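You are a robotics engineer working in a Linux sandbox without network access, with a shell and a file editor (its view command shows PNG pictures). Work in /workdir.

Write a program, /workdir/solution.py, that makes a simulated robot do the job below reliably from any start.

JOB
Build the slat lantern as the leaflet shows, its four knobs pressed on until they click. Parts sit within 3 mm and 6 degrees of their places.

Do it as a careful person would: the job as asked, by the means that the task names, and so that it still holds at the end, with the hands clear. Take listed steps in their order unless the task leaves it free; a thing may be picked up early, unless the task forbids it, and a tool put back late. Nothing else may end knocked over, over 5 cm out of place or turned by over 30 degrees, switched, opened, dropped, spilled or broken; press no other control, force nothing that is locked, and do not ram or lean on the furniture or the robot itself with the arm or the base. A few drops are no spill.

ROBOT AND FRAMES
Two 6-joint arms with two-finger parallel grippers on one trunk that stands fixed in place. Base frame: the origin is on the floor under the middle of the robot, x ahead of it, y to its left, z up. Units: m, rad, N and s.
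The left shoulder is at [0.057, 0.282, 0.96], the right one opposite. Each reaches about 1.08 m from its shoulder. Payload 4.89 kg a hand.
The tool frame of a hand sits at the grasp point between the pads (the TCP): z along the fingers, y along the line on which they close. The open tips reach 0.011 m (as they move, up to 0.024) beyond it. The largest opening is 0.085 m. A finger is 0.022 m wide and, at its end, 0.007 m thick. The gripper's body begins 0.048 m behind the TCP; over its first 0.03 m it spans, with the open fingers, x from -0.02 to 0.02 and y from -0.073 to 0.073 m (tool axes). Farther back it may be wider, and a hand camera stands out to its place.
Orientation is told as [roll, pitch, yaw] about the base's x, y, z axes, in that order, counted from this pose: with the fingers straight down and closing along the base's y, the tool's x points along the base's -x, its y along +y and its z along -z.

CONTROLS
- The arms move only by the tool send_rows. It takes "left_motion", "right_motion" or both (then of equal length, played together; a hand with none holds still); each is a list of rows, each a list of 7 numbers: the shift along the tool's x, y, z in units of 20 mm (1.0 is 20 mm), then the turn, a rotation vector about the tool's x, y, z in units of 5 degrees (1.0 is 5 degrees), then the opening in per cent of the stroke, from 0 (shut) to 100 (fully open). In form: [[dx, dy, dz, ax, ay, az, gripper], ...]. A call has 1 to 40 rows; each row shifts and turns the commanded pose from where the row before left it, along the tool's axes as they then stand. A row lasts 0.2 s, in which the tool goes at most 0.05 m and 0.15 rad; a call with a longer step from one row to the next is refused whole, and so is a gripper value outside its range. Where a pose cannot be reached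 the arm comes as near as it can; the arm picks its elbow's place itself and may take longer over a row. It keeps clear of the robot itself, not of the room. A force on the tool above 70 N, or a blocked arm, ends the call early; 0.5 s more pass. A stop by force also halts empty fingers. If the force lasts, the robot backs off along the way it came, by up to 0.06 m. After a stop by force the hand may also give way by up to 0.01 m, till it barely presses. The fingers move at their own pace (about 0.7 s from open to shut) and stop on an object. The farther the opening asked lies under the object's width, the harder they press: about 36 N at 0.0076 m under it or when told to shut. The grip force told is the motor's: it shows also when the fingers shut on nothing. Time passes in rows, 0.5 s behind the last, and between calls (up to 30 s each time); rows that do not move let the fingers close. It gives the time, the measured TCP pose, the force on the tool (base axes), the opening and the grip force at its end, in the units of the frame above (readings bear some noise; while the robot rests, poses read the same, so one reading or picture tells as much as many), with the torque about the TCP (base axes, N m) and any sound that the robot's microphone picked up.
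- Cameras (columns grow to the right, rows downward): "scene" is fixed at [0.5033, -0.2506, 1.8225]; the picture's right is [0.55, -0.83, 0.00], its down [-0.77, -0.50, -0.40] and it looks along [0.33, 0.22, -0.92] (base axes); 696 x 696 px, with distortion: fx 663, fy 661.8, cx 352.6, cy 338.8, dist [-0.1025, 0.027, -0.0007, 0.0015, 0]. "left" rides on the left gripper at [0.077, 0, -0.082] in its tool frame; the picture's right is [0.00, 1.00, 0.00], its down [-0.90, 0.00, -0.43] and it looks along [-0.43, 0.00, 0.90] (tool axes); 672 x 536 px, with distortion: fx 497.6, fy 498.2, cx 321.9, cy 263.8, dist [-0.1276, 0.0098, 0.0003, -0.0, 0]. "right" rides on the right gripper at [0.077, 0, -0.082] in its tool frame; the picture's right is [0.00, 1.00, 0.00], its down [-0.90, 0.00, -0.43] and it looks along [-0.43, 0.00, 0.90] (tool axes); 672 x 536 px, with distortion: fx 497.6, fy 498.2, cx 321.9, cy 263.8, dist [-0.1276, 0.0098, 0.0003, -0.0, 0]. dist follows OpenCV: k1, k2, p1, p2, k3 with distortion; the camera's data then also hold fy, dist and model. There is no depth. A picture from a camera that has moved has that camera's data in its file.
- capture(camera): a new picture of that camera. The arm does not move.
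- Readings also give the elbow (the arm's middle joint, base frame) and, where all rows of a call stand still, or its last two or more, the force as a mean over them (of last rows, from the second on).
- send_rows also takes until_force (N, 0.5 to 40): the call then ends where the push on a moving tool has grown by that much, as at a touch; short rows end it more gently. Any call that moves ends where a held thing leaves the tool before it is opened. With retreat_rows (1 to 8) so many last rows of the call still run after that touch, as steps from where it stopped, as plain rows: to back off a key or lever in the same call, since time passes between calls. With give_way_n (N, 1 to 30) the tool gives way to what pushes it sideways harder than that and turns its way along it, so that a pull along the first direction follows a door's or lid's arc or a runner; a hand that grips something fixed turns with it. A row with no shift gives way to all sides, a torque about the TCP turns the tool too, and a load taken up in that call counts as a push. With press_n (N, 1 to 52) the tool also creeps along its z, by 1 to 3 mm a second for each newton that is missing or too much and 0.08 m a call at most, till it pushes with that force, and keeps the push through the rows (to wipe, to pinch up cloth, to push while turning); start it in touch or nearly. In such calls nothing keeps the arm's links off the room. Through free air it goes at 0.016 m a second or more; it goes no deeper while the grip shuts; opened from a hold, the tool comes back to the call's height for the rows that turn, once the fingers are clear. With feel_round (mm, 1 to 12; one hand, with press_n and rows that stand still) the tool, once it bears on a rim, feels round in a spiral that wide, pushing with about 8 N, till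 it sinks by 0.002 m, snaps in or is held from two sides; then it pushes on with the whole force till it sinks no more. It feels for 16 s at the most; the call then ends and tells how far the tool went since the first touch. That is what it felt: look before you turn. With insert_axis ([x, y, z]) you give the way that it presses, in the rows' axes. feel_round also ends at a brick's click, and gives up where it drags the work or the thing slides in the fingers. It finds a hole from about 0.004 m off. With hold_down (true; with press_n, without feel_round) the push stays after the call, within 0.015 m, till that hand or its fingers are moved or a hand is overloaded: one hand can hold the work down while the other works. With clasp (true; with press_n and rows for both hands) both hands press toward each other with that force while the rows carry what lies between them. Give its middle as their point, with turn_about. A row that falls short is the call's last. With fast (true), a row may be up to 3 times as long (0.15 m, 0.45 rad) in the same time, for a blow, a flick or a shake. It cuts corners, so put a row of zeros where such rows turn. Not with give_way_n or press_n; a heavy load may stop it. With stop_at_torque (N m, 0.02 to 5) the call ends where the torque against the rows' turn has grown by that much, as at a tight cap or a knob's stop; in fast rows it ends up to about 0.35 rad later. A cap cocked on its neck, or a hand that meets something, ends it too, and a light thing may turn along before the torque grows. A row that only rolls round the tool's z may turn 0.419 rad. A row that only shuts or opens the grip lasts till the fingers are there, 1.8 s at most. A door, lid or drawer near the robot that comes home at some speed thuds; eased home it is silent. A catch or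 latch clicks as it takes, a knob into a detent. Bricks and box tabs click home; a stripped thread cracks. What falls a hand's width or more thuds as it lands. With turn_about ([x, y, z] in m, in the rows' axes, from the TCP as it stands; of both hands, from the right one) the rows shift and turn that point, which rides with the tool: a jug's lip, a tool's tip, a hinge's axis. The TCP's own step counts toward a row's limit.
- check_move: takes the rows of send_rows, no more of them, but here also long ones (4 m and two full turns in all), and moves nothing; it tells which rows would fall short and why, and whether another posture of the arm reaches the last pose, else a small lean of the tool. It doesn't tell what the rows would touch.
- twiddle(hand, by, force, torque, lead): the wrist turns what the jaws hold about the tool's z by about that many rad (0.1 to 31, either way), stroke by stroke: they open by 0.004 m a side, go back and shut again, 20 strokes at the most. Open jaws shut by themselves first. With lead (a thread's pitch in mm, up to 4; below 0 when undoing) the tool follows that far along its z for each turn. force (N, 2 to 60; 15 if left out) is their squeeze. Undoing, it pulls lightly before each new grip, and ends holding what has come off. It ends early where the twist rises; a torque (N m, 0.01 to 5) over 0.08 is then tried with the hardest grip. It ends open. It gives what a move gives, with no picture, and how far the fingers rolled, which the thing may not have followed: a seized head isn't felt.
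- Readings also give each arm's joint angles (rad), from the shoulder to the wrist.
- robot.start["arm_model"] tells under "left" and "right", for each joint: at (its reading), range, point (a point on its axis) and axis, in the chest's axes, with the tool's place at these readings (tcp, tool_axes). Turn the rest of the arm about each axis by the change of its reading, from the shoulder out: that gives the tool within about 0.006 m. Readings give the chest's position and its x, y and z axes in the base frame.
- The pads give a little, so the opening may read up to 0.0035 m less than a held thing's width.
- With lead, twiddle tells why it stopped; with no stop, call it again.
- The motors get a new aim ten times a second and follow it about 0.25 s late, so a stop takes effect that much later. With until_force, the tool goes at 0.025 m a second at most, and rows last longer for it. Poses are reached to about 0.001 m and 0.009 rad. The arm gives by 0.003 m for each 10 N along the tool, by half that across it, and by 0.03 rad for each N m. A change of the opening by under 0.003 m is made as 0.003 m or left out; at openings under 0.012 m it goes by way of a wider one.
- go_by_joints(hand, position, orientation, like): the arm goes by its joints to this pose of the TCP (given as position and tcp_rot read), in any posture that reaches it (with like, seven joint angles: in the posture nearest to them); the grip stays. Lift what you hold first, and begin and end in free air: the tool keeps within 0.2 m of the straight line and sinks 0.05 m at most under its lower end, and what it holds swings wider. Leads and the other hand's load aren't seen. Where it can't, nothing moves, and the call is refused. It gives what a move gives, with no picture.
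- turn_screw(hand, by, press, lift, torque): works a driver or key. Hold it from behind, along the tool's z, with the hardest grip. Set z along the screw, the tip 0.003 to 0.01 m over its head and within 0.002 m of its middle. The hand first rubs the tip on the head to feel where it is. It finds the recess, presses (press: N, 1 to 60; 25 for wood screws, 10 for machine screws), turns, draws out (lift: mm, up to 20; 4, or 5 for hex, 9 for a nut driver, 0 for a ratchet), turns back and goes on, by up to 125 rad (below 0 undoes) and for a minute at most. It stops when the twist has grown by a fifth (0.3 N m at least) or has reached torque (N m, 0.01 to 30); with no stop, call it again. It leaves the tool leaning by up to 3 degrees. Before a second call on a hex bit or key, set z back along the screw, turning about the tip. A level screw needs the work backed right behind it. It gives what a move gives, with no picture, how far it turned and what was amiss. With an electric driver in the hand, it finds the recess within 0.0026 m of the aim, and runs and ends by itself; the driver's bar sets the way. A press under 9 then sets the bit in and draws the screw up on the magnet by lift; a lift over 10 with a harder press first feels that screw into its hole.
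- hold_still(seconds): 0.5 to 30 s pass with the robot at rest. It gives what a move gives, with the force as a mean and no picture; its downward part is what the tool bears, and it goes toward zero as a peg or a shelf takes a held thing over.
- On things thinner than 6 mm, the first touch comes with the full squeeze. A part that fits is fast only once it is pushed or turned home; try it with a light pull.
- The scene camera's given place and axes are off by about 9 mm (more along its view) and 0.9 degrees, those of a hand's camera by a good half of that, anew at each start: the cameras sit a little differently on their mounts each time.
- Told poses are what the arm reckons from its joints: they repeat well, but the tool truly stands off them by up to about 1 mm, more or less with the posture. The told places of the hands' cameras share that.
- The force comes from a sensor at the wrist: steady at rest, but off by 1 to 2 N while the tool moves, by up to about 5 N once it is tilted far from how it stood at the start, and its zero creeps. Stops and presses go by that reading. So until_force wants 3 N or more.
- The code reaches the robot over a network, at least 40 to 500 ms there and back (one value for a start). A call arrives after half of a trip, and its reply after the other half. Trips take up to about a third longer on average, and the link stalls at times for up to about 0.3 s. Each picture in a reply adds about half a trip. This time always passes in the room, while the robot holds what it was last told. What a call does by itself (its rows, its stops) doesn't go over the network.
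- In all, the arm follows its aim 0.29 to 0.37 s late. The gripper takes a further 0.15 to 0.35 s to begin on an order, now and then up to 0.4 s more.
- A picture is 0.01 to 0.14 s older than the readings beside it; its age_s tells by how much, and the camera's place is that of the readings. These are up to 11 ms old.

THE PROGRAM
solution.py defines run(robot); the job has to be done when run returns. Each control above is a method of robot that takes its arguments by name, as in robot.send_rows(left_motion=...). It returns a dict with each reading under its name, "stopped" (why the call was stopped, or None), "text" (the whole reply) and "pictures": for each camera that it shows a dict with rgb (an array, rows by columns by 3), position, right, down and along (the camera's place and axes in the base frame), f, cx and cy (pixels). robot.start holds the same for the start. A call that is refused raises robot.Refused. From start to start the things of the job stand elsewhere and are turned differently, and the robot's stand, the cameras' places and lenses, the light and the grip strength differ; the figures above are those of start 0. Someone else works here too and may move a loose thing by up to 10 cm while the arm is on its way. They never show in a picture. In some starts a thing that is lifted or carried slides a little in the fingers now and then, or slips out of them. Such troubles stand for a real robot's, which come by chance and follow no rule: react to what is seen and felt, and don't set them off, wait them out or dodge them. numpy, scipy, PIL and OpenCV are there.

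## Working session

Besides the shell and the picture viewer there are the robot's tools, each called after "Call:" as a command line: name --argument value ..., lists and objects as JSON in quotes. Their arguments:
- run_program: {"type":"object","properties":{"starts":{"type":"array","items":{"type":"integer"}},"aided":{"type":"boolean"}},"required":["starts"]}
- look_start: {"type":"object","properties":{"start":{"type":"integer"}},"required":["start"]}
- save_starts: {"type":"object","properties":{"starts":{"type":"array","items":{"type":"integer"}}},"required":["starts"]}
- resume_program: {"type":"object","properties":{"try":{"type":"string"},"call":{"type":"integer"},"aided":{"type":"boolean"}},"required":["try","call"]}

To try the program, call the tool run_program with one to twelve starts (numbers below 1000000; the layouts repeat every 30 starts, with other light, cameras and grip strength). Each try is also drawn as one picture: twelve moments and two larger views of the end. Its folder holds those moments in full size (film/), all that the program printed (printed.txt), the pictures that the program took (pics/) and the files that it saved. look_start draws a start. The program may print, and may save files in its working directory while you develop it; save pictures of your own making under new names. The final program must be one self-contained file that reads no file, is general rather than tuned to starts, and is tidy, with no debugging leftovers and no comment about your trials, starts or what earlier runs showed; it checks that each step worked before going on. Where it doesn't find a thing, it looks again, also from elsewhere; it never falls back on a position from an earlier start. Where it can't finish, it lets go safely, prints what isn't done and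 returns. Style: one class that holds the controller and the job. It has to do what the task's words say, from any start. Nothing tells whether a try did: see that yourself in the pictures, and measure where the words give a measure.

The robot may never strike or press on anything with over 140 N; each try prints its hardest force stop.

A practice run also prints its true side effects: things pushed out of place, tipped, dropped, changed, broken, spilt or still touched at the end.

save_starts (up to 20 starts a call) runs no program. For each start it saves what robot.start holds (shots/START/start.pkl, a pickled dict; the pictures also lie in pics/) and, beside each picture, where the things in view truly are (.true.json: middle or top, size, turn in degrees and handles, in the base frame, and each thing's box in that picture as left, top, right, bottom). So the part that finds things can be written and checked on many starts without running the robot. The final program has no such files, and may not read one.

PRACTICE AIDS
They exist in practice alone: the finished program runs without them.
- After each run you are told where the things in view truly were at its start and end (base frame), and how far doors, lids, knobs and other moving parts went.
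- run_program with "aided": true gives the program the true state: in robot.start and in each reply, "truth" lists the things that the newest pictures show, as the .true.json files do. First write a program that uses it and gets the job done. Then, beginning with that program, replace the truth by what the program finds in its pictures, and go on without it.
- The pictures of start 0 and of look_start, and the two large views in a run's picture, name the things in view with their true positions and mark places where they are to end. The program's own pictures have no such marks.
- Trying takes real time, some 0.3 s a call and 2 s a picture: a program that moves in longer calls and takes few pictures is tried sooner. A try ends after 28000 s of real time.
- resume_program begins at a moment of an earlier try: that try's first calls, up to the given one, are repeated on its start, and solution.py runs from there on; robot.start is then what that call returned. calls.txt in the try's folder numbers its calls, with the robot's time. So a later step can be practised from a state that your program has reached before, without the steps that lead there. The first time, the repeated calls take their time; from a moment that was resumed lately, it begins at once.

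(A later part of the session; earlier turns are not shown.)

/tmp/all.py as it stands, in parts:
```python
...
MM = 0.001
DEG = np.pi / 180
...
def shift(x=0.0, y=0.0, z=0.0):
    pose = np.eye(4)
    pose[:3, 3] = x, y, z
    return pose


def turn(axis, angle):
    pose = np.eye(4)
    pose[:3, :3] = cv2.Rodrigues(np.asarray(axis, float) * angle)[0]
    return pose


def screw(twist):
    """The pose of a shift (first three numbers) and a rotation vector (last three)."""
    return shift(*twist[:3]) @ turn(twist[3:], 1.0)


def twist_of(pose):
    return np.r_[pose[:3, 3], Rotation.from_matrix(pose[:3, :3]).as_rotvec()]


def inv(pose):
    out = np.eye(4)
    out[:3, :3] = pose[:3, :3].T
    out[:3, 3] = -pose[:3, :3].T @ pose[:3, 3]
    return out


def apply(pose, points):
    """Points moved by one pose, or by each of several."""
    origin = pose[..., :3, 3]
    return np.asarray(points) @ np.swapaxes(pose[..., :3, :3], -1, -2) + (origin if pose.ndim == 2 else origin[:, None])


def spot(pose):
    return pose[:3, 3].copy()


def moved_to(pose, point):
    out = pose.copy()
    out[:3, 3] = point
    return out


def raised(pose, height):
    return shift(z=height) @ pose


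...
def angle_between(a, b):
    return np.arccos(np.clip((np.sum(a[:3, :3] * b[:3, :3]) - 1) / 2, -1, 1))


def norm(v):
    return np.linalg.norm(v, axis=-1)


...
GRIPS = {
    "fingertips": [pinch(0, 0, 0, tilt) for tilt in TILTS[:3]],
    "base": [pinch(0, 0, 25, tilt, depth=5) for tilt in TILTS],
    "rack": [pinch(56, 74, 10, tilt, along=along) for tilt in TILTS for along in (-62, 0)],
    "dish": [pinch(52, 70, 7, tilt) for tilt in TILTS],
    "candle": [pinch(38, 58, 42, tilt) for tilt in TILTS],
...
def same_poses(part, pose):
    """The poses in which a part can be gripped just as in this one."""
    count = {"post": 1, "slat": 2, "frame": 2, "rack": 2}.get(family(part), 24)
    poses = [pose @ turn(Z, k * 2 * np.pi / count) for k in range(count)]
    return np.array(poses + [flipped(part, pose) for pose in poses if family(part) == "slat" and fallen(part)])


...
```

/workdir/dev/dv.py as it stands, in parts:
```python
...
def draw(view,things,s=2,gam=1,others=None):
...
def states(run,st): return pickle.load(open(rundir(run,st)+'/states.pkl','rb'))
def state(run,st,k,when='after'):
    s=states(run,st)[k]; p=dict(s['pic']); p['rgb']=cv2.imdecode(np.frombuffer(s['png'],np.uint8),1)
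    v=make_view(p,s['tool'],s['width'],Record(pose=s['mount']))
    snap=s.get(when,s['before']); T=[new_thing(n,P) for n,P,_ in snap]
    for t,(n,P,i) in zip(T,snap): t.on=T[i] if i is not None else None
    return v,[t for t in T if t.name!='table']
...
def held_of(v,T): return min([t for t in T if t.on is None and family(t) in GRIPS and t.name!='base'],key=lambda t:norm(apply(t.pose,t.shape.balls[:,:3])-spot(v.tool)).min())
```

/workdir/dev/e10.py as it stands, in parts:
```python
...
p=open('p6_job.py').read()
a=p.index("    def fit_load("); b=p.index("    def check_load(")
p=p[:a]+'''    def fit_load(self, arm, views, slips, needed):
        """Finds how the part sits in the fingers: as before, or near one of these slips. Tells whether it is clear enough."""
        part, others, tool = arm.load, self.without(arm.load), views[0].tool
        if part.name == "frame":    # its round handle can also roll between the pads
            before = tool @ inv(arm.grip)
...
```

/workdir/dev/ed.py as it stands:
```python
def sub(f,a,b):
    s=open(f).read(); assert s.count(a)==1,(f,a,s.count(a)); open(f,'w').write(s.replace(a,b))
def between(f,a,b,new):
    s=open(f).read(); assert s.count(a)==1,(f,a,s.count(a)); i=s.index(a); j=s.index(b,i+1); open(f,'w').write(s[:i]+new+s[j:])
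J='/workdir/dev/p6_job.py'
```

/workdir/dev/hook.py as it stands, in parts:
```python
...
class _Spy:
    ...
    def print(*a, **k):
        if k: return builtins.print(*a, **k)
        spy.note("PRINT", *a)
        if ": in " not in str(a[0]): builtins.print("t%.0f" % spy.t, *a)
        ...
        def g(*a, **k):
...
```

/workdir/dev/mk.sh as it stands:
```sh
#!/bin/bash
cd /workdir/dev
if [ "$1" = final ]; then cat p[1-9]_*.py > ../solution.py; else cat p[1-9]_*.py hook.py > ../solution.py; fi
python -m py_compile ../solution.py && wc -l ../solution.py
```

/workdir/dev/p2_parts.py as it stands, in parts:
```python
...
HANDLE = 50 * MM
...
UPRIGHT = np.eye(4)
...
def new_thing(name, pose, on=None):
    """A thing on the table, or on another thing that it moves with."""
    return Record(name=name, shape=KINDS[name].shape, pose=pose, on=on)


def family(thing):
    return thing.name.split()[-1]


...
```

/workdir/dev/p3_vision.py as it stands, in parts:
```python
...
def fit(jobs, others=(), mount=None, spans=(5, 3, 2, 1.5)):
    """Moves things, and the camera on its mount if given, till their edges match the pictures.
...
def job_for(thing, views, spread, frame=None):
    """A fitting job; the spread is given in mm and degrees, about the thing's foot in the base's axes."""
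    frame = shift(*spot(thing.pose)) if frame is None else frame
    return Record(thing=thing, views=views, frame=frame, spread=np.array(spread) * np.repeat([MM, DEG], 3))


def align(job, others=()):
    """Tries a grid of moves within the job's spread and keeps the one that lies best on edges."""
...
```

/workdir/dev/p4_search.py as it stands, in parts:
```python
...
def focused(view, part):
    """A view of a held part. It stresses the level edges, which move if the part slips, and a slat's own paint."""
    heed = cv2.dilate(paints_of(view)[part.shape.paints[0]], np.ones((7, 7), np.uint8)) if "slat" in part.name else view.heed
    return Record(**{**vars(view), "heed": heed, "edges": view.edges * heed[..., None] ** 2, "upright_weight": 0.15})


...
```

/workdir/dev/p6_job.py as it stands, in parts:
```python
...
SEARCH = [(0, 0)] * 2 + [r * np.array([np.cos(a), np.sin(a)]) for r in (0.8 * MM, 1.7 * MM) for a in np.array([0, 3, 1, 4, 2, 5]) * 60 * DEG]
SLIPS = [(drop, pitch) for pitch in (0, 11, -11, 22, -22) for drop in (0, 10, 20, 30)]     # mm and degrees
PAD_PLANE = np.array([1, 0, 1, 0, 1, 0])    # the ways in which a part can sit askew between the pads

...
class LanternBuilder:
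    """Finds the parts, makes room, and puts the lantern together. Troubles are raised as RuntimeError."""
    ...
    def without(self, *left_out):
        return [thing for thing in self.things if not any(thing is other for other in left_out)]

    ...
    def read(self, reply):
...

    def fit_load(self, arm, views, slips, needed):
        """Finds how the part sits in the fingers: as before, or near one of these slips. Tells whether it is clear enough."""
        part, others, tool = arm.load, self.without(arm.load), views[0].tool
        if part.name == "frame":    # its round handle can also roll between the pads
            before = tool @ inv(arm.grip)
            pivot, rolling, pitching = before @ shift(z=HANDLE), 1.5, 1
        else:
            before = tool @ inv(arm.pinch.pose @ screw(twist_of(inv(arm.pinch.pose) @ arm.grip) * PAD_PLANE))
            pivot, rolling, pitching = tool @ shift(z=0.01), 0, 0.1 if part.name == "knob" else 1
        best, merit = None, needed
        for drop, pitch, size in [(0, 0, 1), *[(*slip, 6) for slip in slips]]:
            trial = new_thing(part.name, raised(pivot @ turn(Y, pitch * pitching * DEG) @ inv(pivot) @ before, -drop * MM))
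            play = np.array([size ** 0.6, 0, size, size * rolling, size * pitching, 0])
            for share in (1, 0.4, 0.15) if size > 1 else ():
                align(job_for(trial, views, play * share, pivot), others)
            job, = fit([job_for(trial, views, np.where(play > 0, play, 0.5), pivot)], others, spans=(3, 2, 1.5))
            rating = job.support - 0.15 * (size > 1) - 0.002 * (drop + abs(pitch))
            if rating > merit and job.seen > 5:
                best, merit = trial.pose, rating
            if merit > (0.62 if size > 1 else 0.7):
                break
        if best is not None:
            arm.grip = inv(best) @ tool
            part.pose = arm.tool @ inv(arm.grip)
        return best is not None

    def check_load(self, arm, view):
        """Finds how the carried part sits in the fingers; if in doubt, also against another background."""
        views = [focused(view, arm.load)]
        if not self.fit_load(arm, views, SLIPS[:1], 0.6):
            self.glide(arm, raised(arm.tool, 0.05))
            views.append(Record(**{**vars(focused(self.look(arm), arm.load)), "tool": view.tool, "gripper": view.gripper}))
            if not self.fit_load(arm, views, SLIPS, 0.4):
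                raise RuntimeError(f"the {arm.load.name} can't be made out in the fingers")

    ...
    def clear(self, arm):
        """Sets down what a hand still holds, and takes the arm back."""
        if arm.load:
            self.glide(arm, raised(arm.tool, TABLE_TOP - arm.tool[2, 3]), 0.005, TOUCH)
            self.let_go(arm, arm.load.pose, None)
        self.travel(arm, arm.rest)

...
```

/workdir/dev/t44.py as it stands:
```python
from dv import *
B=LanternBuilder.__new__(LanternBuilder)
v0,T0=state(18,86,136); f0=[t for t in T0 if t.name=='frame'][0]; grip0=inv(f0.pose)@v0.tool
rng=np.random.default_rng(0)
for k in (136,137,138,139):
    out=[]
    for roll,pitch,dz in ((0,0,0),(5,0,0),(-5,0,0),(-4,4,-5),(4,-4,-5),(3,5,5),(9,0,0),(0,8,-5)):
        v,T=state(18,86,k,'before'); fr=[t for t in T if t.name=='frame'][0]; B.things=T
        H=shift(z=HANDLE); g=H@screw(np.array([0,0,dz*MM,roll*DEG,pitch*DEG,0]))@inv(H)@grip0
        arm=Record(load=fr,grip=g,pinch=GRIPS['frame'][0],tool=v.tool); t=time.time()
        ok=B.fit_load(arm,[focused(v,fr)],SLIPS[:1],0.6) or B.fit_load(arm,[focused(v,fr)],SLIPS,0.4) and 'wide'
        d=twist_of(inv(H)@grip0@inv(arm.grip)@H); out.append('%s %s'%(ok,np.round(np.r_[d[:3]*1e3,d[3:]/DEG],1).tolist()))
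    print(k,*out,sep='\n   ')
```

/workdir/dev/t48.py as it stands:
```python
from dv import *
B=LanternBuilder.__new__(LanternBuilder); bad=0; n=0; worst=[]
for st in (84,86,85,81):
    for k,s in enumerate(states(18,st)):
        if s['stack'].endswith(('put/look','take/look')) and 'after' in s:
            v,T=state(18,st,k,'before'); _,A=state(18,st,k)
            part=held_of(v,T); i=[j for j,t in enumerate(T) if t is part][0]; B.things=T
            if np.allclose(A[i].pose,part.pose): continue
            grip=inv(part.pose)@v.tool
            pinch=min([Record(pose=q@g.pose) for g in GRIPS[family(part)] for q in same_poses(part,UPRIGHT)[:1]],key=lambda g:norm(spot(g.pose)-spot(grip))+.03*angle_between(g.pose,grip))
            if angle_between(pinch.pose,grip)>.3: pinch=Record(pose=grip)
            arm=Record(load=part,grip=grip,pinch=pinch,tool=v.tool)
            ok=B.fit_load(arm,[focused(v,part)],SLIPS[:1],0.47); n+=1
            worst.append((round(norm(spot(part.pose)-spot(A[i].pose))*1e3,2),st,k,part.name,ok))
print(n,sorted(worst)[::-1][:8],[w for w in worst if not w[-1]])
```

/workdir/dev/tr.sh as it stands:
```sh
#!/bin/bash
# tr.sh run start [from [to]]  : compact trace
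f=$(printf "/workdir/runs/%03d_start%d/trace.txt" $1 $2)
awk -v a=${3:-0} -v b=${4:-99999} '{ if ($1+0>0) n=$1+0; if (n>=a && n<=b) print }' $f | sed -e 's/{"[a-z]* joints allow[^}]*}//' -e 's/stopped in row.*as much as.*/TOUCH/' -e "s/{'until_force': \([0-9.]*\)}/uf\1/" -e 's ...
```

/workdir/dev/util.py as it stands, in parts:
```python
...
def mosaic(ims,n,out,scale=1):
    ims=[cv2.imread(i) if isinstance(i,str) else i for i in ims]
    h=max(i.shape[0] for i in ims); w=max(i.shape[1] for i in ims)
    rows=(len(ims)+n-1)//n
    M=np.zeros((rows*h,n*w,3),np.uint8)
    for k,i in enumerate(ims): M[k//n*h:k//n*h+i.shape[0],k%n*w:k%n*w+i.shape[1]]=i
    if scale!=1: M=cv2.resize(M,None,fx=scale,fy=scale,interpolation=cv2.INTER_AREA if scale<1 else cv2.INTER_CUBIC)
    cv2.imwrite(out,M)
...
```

```bash
cd /workdir/dev; W=130 ./tr.sh 18 86 450 490 | grep -A3 "LOOK#1\(19\|2[0-3]\) " | grep -v "^--" | head -30;  W=130 ./tr.sh 18 86 390 405 | grep -A3 "LOOK#105 "; W=130 ./tr.sh 18 81 | grep -A3 "LOOK#56 "
```

```text
454 LOOK#119 left put
 fit_load teal slat d [-0.07,0.09,0.03] [0.0,0.07,-0.08] sup 0.61/30 0.72/41
 refit base d [-0.29,-0.37,0.03] [0.08,-0.09,-0.08] sup 0.90/1227
 refit corner post d [-0.38,0.02,0.0] [0.0,-0.02,0.04] sup 1.00/42
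460 LOOK#120 left put
 refit base d [0.34,0.19,-0.25] [0.05,-0.08,0.0] sup 0.87/1036
 refit corner post d [-0.22,-0.01,0.0] [0.03,-0.01,0.06] sup 0.90/27
 refit corner post d [-0.01,0.05,-0.05] [0.03,-0.0,-0.1] sup 0.99/145
467 LOOK#121 left put
 fit_load teal slat d [-0.08,-0.01,0.03] [-0.01,0.07,0.01] sup 0.60/30 0.72/41
 refit base d [-0.27,-0.34,0.25] [-0.03,0.04,-0.02] sup 0.87/1221
 refit corner post d [-0.25,-0.06,0.0] [-0.02,-0.02,0.09] sup 0.93/34
471 LOOK#122 left put
 refit base d [0.44,0.62,-0.17] [0.05,-0.07,0.01] sup 0.87/1040
 refit corner post d [-0.21,-0.06,0.0] [0.05,-0.01,0.08] sup 0.90/28
 refit corner post d [0.02,-0.02,-0.01] [-0.01,-0.01,0.04] sup 0.99/147
478 LOOK#123 left put
 fit_load teal slat d [-0.05,0.02,0.03] [0.01,0.07,-0.0] sup 0.61/30 0.72/41
 refit base d [-0.15,-0.34,0.21] [-0.01,0.0,-0.01] sup 0.89/1216
 refit corner post d [-0.15,0.12,0.0] [0.04,-0.01,-0.07] sup 0.95/40
397 LOOK#105 left put
 fit_load yellow slat d [0.08,1.75,-0.87] [2.64,-0.14,-0.03] sup 0.63/31 0.96/31
 refit base d [0.31,0.45,0.2] [0.09,-0.08,0.07] sup 0.88/1127
 refit door post d [-0.23,-0.06,-0.02] [0.02,0.08,0.81] sup 0.90/141
196 LOOK#56 right put
 fit_load door post d [-0.11,-0.08,-0.42] [-0.0,0.05,0.07] sup 0.66/69 0.80/74
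 refit base d [-0.32,0.08,0.17] [0.04,-0.07,-0.06] sup 0.89/325
197 t310 R put/steer r2 p [681.7,50.6,905.9] F [0.1,0.2,0.3] w 24.0 
```

```bash
cd /workdir/dev; cat > t49.py <<'E'
from dv import *
import dv
B=LanternBuilder.__new__(LanternBuilder); f0=dv.fit; L=[]
def fit2(*a,**k):
    o=f0(*a,**k); L.append('%.2f/%d'%(o[0].support,o[0].seen)); return o
dv.fit=fit2; ims=[]
for st,k in ((86,119),(86,105),(85,135),(81,56),(84,49)):
    v,T=state(18,st,k,'before'); _,A=state(18,st,k)
    part=held_of(v,T); i=[j for j,t in enumerate(T) if t is part][0]; B.things=T; p0=part.pose
    grip=inv(part.pose)@v.tool
    pinch=min([Record(pose=q@g.pose) for g in GRIPS[family(part)] for q in same_poses(part,UPRIGHT)],key=lambda g:norm(spot(g.pose)-spot(grip))+.03*angle_between(g.pose,grip))
    arm=Record(load=part,grip=grip,pinch=pinch,tool=v.tool); L.clear()
    ok=B.fit_load(arm,[focused(v,part)],SLIPS[:1],0.6)
    print(st,k,part.name,L,np.round((spot(part.pose)-spot(p0))*1e3,1),'%.1f'%(angle_between(p0,part.pose)/DEG),'old',np.round((spot(A[i].pose)-spot(p0))*1e3,1))
    if k in(119,56):
        for t in (part,A[i]): ims.append(draw(v,[t],2,.8,[x for x in T if x is not part])[200:1000,420:920])
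mosaic(ims,4,'../tmp/a.png',.75)
E
OMP_NUM_THREADS=1 python t49.py
```

```text
86 119 teal slat ['0.61/30', '0.97/41'] [-2.   0.1 -4.9] 4.5 old [-0.1  0.1  0. ]
86 105 yellow slat ['0.63/31', '0.98/41'] [ 0.   1.2 -3.3] 3.1 old [ 0.1  1.8 -0.9]
85 135 teal slat ['0.32/31', '0.95/30'] [-0.3 -1.1 -0.6] 0.4 old [-0.3 -0.5  1.7]
81 56 door post ['0.66/69', '0.81/72'] [-0.1  0.6 -2.5] 0.7 old [-0.1 -0.1 -0.4]
84 49 door post ['0.29/74', '0.76/75'] [-0.2  1.5 -1.2] 0.4 old [ 0.   0.  -1.7]
```

View /workdir/tmp/a.png

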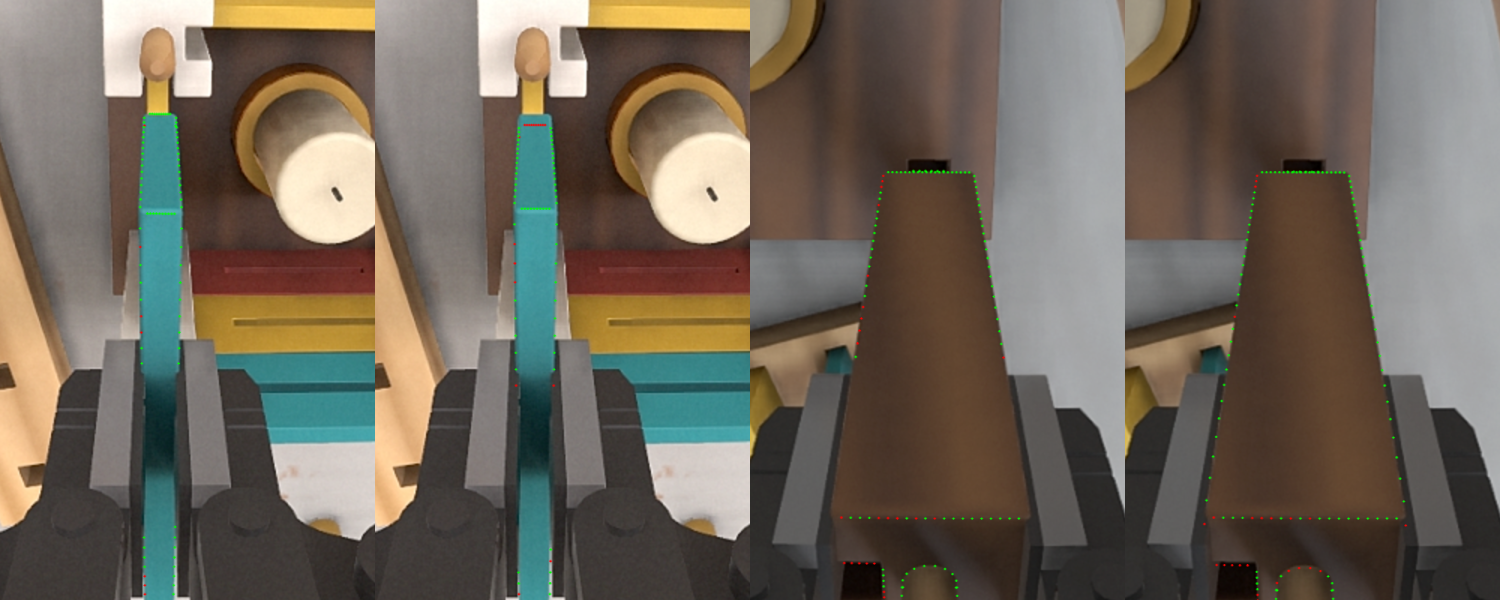

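```bash
cd /workdir/dev; cat > t50.py <<'E'
from dv import *
import dv
from multiprocessing import Pool
def fl(arm,views,others,variant):
    part,tool=arm.load,views[0].tool
    before=tool@inv(arm.grip); pivot=tool@shift(z=.01); pitching=.1 if part.name=='knob' else 1
    if variant.get('pp') and family(part)!='slat': pitching=min(pitching,variant['pp'])
    best,merit=None,0
    for drop,pitch,size in [(0,0,1),*[(*s,6) for s in variant.get('slips',[(0,0)])]]:
        trial=new_thing(part.name,raised(pivot@turn(Y,pitch*pitching*DEG)@inv(pivot)@before,-drop*MM))
        play=np.array([size**variant.get('xp',.6),0,size,0,size*(pitching if size>1 or part.name=='knob' else 1),0])
        for share in variant['shares'] if size>1 else (): align(job_for(trial,views,play*share,pivot),others)
        job,=fit([job_for(trial,views,np.where(play>0,play,.5),pivot)],others,spans=(3,2,1.5))
        rating=job.support-variant.get('pen',.15)*(size>1)-.002*(drop+abs(pitch))
        if rating>merit and job.seen>5: best,merit=trial.pose,rating
        if merit>(variant.get('stop',.62) if size>1 else variant.get('first',.7)): break
    return best
VAR={'old':dict(shares=(1,.3)),'new':dict(shares=(1,.4,.15)),'x.3':dict(shares=(1,.4,.15),xp=.3),'x.3pp':dict(shares=(1,.4,.15),xp=.3,pp=.4),
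     'multi':dict(shares=(1,.4,.15),xp=.3,slips=[(0,0),(5,0)],stop=.75,first=.8),'multipp':dict(shares=(1,.4,.15),xp=.3,pp=.4,slips=[(0,0),(5,0)],stop=.75,first=.8,pen=.1)}
def one(st):
    rng=np.random.default_rng(st); out=[]
    for k,s in enumerate(states(18,st)):
        if s['stack'].endswith('put/look') and 'after' in s and states(18,st)[k-1]['stack'].endswith('take/look'):
            v,T=state(18,st,k); part=held_of(v,T); others=[t for t in T if t is not part]
            if part.name=='frame': continue
            V=[focused(v,part)]; true=part.pose; pivot=v.tool@shift(z=.01)
            for rep in range(2):
                dz=rng.uniform(1,6)*MM; pitch=rng.uniform(-1,1)*(5 if family(part)=='slat' else .1 if part.name=='knob' else 1)*DEG
                before=raised(pivot@turn(Y,pitch)@shift(rng.normal(0,.3)*MM)@inv(pivot)@true,dz)
                arm=Record(load=part,grip=inv(before)@v.tool)
                out.append((family(part),[(spot(fl(arm,V,others,var))-spot(true))*1e3 for var in VAR.values()]))
    return out
if __name__=='__main__':
    with Pool(2) as p: R=sum(p.map(one,(72,73,75,76,77,81,82,83,85)),[])
    for f in('slat','post','knob','dish','candle'):
        E=np.array([e for n,e in R if n==f]); xy=norm(E[...,:2]); z=abs(E[...,2])
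        print(f,len(E),*['%s xy>.6:%d >1.5:%d z>2:%d |'%(n,(xy[:,i]>.6).sum(),(xy[:,i]>1.5).sum(),(z[:,i]>2).sum()) for i,n in enumerate(VAR)])
E
time OMP_NUM_THREADS=1 timeout 570 python t50.py
```

```text
slat 162 old xy>.6:73 >1.5:7 z>2:72 | new xy>.6:65 >1.5:8 z>2:67 | x.3 xy>.6:62 >1.5:2 z>2:59 | x.3pp xy>.6:62 >1.5:2 z>2:59 | multi xy>.6:60 >1.5:1 z>2:58 | multipp xy>.6:59 >1.5:0 z>2:56 |
post 72 old xy>.6:8 >1.5:5 z>2:0 | new xy>.6:9 >1.5:4 z>2:2 | x.3 xy>.6:6 >1.5:3 z>2:1 | x.3pp xy>.6:8 >1.5:4 z>2:1 | multi xy>.6:6 >1.5:3 z>2:1 | multipp xy>.6:5 >1.5:3 z>2:0 |
knob 76 old xy>.6:19 >1.5:4 z>2:5 | new xy>.6:21 >1.5:5 z>2:5 | x.3 xy>.6:16 >1.5:5 z>2:5 | x.3pp xy>.6:16 >1.5:5 z>2:5 | multi xy>.6:17 >1.5:5 z>2:5 | multipp xy>.6:17 >1.5:5 z>2:5 |
dish 24 old xy>.6:2 >1.5:0 z>2:0 | new xy>.6:2 >1.5:0 z>2:0 | x.3 xy>.6:2 >1.5:0 z>2:0 | x.3pp xy>.6:2 >1.5:0 z>2:0 | multi xy>.6:2 >1.5:0 z>2:0 | multipp xy>.6:2 >1.5:0 z>2:0 |
candle 18 old xy>.6:0 >1.5:0 z>2:1 | new xy>.6:0 >1.5:0 z>2:1 | x.3 xy>.6:0 >1.5:0 z>2:0 | x.3pp xy>.6:0 >1.5:0 z>2:0 | multi xy>.6:0 >1.5:0 z>2:0 | multipp xy>.6:0 >1.5:0 z>2:0 |
real	3m11.711s
user	5m33.271s
sys	0m11.714s
```

```bash
cd /workdir/dev; python - <<'E'
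s=open('t50.py').read()
a=s.index("VAR={"); b=s.index("def one")
s=s[:a]+"""VAR={'x0':dict(shares=(1,.4,.15),xp=0),'x-.3':dict(shares=(1,.4,.15),xp=-.3),'x0m':dict(shares=(1,.4,.15),xp=0,pp=.4,slips=[(0,0),(5,0)],stop=.75,first=.8,pen=.1),
 'x-.3m':dict(shares=(1,.4,.15),xp=-.3,pp=.4,stop=.75,first=.8,pen=.1),'x-.3m9':dict(shares=(1,.4,.15),xp=-.3,pp=.4,stop=.75,first=.9,pen=.05)}
"""+s[b:]
s=s.replace("job,=fit([job_for(trial,views,np.where(play>0,play,.5),pivot)]","job,=fit([job_for(trial,views,np.where(play>0,play,.5),pivot)]")
open('t50.py','w').write(s)
E
time OMP_NUM_THREADS=1 timeout 570 python t50.py
```

```text
slat 162 x0 xy>.6:47 >1.5:2 z>2:51 | x-.3 xy>.6:40 >1.5:5 z>2:30 | x0m xy>.6:45 >1.5:0 z>2:50 | x-.3m xy>.6:37 >1.5:0 z>2:26 | x-.3m9 xy>.6:37 >1.5:0 z>2:26 |
post 72 x0 xy>.6:8 >1.5:5 z>2:0 | x-.3 xy>.6:10 >1.5:5 z>2:1 | x0m xy>.6:8 >1.5:5 z>2:0 | x-.3m xy>.6:11 >1.5:7 z>2:1 | x-.3m9 xy>.6:10 >1.5:7 z>2:1 |
knob 76 x0 xy>.6:16 >1.5:4 z>2:3 | x-.3 xy>.6:22 >1.5:4 z>2:0 | x0m xy>.6:17 >1.5:2 z>2:3 | x-.3m xy>.6:22 >1.5:4 z>2:0 | x-.3m9 xy>.6:22 >1.5:4 z>2:0 |
dish 24 x0 xy>.6:2 >1.5:1 z>2:0 | x-.3 xy>.6:2 >1.5:2 z>2:0 | x0m xy>.6:2 >1.5:0 z>2:0 | x-.3m xy>.6:2 >1.5:1 z>2:0 | x-.3m9 xy>.6:2 >1.5:1 z>2:0 |
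candle 18 x0 xy>.6:0 >1.5:0 z>2:0 | x-.3 xy>.6:1 >1.5:0 z>2:0 | x0m xy>.6:0 >1.5:0 z>2:0 | x-.3m xy>.6:1 >1.5:0 z>2:0 | x-.3m9 xy>.6:1 >1.5:0 z>2:0 |
real	2m21.093s
user	4m6.183s
sys	0m7.809s
```

```bash
cd /workdir/dev; python - <<'E'
s=open('t50.py').read()
a=s.index("def fl("); b=s.index("def one")
s=s[:a]+"""def fl(arm,views,others,variant):
    part,tool=arm.load,views[0].tool
    before=tool@inv(arm.grip); pivot=moved_to(turn(Z,np.arctan2(-tool[0,1],tool[1,1])),apply(tool,.01*Z)); pitching=dict(knob=.1,slat=1).get(family(part),variant['pp'])
    best,merit=None,0
    for size,side,pen in [(1,0,0),(6,0,variant['pen']),(6,3,.15)]:
        trial=new_thing(part.name,before)
        play=np.array([side,0,size,0,size*(pitching if size>1 or part.name=='knob' else 1),0])
        for share in variant['shares'] if size>1 else (): align(job_for(trial,views,play*share,pivot),others)
        job,=fit([job_for(trial,views,np.where(play>0,play,(variant['x'],.5,.5,.5,.5,.5)),pivot)],others,spans=(3,2,1.5))
        rating=job.support-pen
        if rating>merit and job.seen>5: best,merit=trial.pose,rating
        if merit>(variant['stop'] if size>1 else variant['first']): break
    return best
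D=dict(shares=(1,.3),pp=1,x=1,pen=.15,stop=.62,first=.7)
VAR={'a':D,'b':{**D,'first':.8,'pen':.1,'stop':.7},'c':{**D,'first':.8,'pen':.1,'stop':.7,'pp':.4},'d':{**D,'first':.8,'pen':.1,'stop':.7,'x':.6}}
"""+s[b:]
open('t50.py','w').write(s)
E
time OMP_NUM_THREADS=1 timeout 570 python t50.py
```

```text
slat 162 a xy>.6:29 >1.5:2 z>2:20 | b xy>.6:25 >1.5:0 z>2:17 | c xy>.6:25 >1.5:0 z>2:17 | d xy>.6:24 >1.5:0 z>2:14 |
post 72 a xy>.6:12 >1.5:7 z>2:1 | b xy>.6:12 >1.5:7 z>2:1 | c xy>.6:8 >1.5:5 z>2:0 | d xy>.6:12 >1.5:6 z>2:1 |
knob 76 a xy>.6:14 >1.5:2 z>2:3 | b xy>.6:12 >1.5:2 z>2:3 | c xy>.6:12 >1.5:2 z>2:3 | d xy>.6:7 >1.5:1 z>2:1 |
dish 24 a xy>.6:1 >1.5:0 z>2:0 | b xy>.6:1 >1.5:0 z>2:0 | c xy>.6:2 >1.5:0 z>2:0 | d xy>.6:1 >1.5:0 z>2:0 |
candle 18 a xy>.6:0 >1.5:0 z>2:0 | b xy>.6:0 >1.5:0 z>2:0 | c xy>.6:0 >1.5:0 z>2:0 | d xy>.6:1 >1.5:0 z>2:0 |
real	1m33.978s
user	2m42.968s
sys	0m5.883s
```

```bash
cd /workdir/dev; python - <<'E'
from ed import *
between(J,"    def fit_load(","    def check_load(",'''    def fit_load(self, arm, views, slips, needed):
        """Finds how the part sits in the fingers, near one of these slips. Tells whether that is clear enough."""
        part, others, tool = arm.load, self.without(arm.load), views[0].tool
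        if part.name == "frame":    # its round handle can also roll between the pads
            before = tool @ inv(arm.grip)
            pivot, rolling, pitching = before @ shift(z=HANDLE), 1.5, 1
        else:
            before = tool @ inv(arm.pinch.pose @ screw(twist_of(inv(arm.pinch.pose) @ arm.grip) * PAD_PLANE))
            pivot = shift(*apply(tool, 0.01 * Z)) @ turn(Z, np.arctan2(-tool[0, 1], tool[1, 1]))
            rolling, pitching = 0, 0.1 if part.name == "knob" else 1
        best, merit = None, needed
        for drop, pitch, size, aside in slips:
            pitched = pivot @ turn(Y, pitch * pitching * DEG) @ inv(pivot) @ before
            trial = new_thing(part.name, raised(pitched, -drop * MM))
            play = np.array([aside, 0, size, size * rolling, size * pitching, 0])
            for share in (1, 0.4, 0.15) if size > 1 else ():
                align(job_for(trial, views, play * share, pivot), others)
            job, = fit([job_for(trial, views, np.where(play > 0, play, 0.6), pivot)], others, spans=(3, 2, 1.5))
            rating = job.support - 0.02 * (size - 1 + aside) - 0.002 * (drop + abs(pitch))
            if rating > merit and job.seen > 5:
                best, merit = trial.pose, rating
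                if job.support > 0.8:
                    break
        if best is not None:
            arm.grip = inv(best) @ tool
            part.pose = arm.tool @ inv(arm.grip)
        return best is not None

''')
between(J,"SLIPS = [","PAD_PLANE =",'''# How a part may have slid in the fingers (mm and degrees): drop and pitch, the play in these, and the play sideways.
SMALL_SLIPS = [(0, 0, 1, 0), (0, 0, 6, 0), (0, 0, 6, 3)]
ALL_SLIPS = SMALL_SLIPS + [(drop, pitch, 6, 3) for pitch in (0, 11, -11, 22, -22) for drop in (0, 10, 20, 30)][1:]
''')
s=open(J).read().replace("SLIPS[:1]","SMALL_SLIPS").replace("views, SLIPS, 0.4","views, ALL_SLIPS, 0.4"); open(J,'w').write(s)
E
sed -i 's/SLIPS\[:1\]/SMALL_SLIPS/; s/,SLIPS,/,ALL_SLIPS,/' t44.py t48.py t49.py
sed -i 's/for st,k in ((86,119).*/for st,k in ((86,119),(86,112),(86,105),(85,135),(81,56),(84,49),(84,57),(84,109),(79,101)):/' t49.py
W=100 ./tr.sh 18 84 205 415 | grep -B1 "fit_load.*slat d .*[-,[][3-6]\.[0-9]*[],]" | head -12; OMP_NUM_THREADS=1 python t49.py;  OMP_NUM_THREADS=1 python t44.py | sort | uniq -c | sort -rn | head -12; OMP_NUM_THREADS=1 python t48.py
```

```text
211 LOOK#60 left put
 fit_load red slat d [-1.21,-0.16,-4.78] [-0.38,3.04,-0.22] sup 0.61/31 0.96/40
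--
379 LOOK#101 left take/take
 fit_load teal slat d [0.52,1.25,4.86] [-0.08,0.14,0.36] sup 0.65/30 0.96/30
--
411 LOOK#109 left put
 fit_load teal slat d [-0.25,2.02,-5.08] [4.63,0.61,-0.07] sup 0.53/31 0.98/40
86 119 teal slat ['0.61/30', '0.73/41', '0.97/41'] [-2.   0.1 -4.9] 4.5 old [-0.1  0.1  0. ]
86 112 teal slat ['0.63/30', '0.75/41', '0.97/41'] [-0.   1.4 -5.1] 4.0 old [ 0.   1.4 -5.1]
86 105 yellow slat ['0.63/31', '0.75/41', '0.98/41'] [ 0.   1.2 -3.3] 3.1 old [ 0.1  1.8 -0.9]
85 135 teal slat ['0.33/31', '0.96/30'] [-0.2 -0.2  3.1] 0.3 old [-0.3 -0.5  1.7]
81 56 door post ['0.67/69', '0.66/74', '0.83/73'] [-0.1 -0.1 -0.4] 0.1 old [-0.1 -0.1 -0.4]
84 49 door post ['0.32/74', '0.76/74', '0.66/75'] [-0.2  1.4 -1.3] 0.5 old [ 0.   0.  -1.7]
84 57 slat rack ['0.00/0', '0.00/0', '0.00/0'] [0. 0. 0.] 0.0 old [ 0.1 -0.2  0. ]
84 109 teal slat ['0.53/31', '0.73/40', '0.98/40'] [-0.3  2.  -5.1] 4.7 old [-0.2  2.  -5.1]
79 101 yellow slat ['0.16/31', '0.49/32', '0.49/31'] [0. 0. 0.] 0.0 old [-0.1  0.1  3.9]
      9    True [0.1, 0.0, -2.2, -4.6, 0.2, -0.0]
      7    True [-0.0, 0.0, 0.0, -0.0, -0.0, -0.0]
      6    True [0.1, 0.0, -2.2, -4.7, 0.2, -0.0]
      4    True [0.1, -0.0, -2.2, -4.6, 0.2, -0.0]
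      2    True [0.1, 0.1, -2.2, -4.6, 0.2, -0.0]
      1 139
      1 138
      1 137
      1 136
      1    True [0.1, 0.1, -2.2, -4.7, 0.2, -0.0]
      1    True [0.1, 0.0, -2.2, -4.6, 0.1, -0.0]
      1    True [0.1, -0.0, -2.1, -4.6, 0.2, 0.0]
162 [(np.float64(5.27), 86, 119, 'teal slat', True), (np.float64(5.23), 86, 121, 'teal slat', True), (np.float64(5.22), 86, 123, 'teal slat', True), (np.float64(4.39), 84, 81, 'yellow slat', True), (np.float64(3.94), 86, 83, 'red slat', True), (np.float64(3.67), 84, 101, 'teal slat', True), (np.float64(2.57), 85, 125, 'teal slat', True), (np.float64(2.54), 86, 105, 'yellow slat', True)] []
```

```bash
cd /workdir/dev; ./mk.sh && cat scen2.py >> ../solution.py; OMP_NUM_THREADS=1 python mock.py 1 19 24 26 | cut -c1-150
```

```text
2113 ../solution.py
1: 795s cpu 8s [base -39 -10] dpR10 rsL10(2.7) [slat -49 29] [slat 49 -29] kkR10 kkR10 kkR30 
19: 828s cpu 7s [base -99 -40] kkR0* cpR10 dpR20 rsL10(2.6) [slat -59 0] [slat 59 0] kkR10 kkR10 
24: 815s cpu 8s [base -39 9] ddR20 cpR10 dpR10 [slat -89 29] ysL10 [slat 89 -29] kkR20 
26: 814s cpu 8s [base -129 -90] ddR0* ccR0* dpR10 kkL30 kkR10 kkR20 
```

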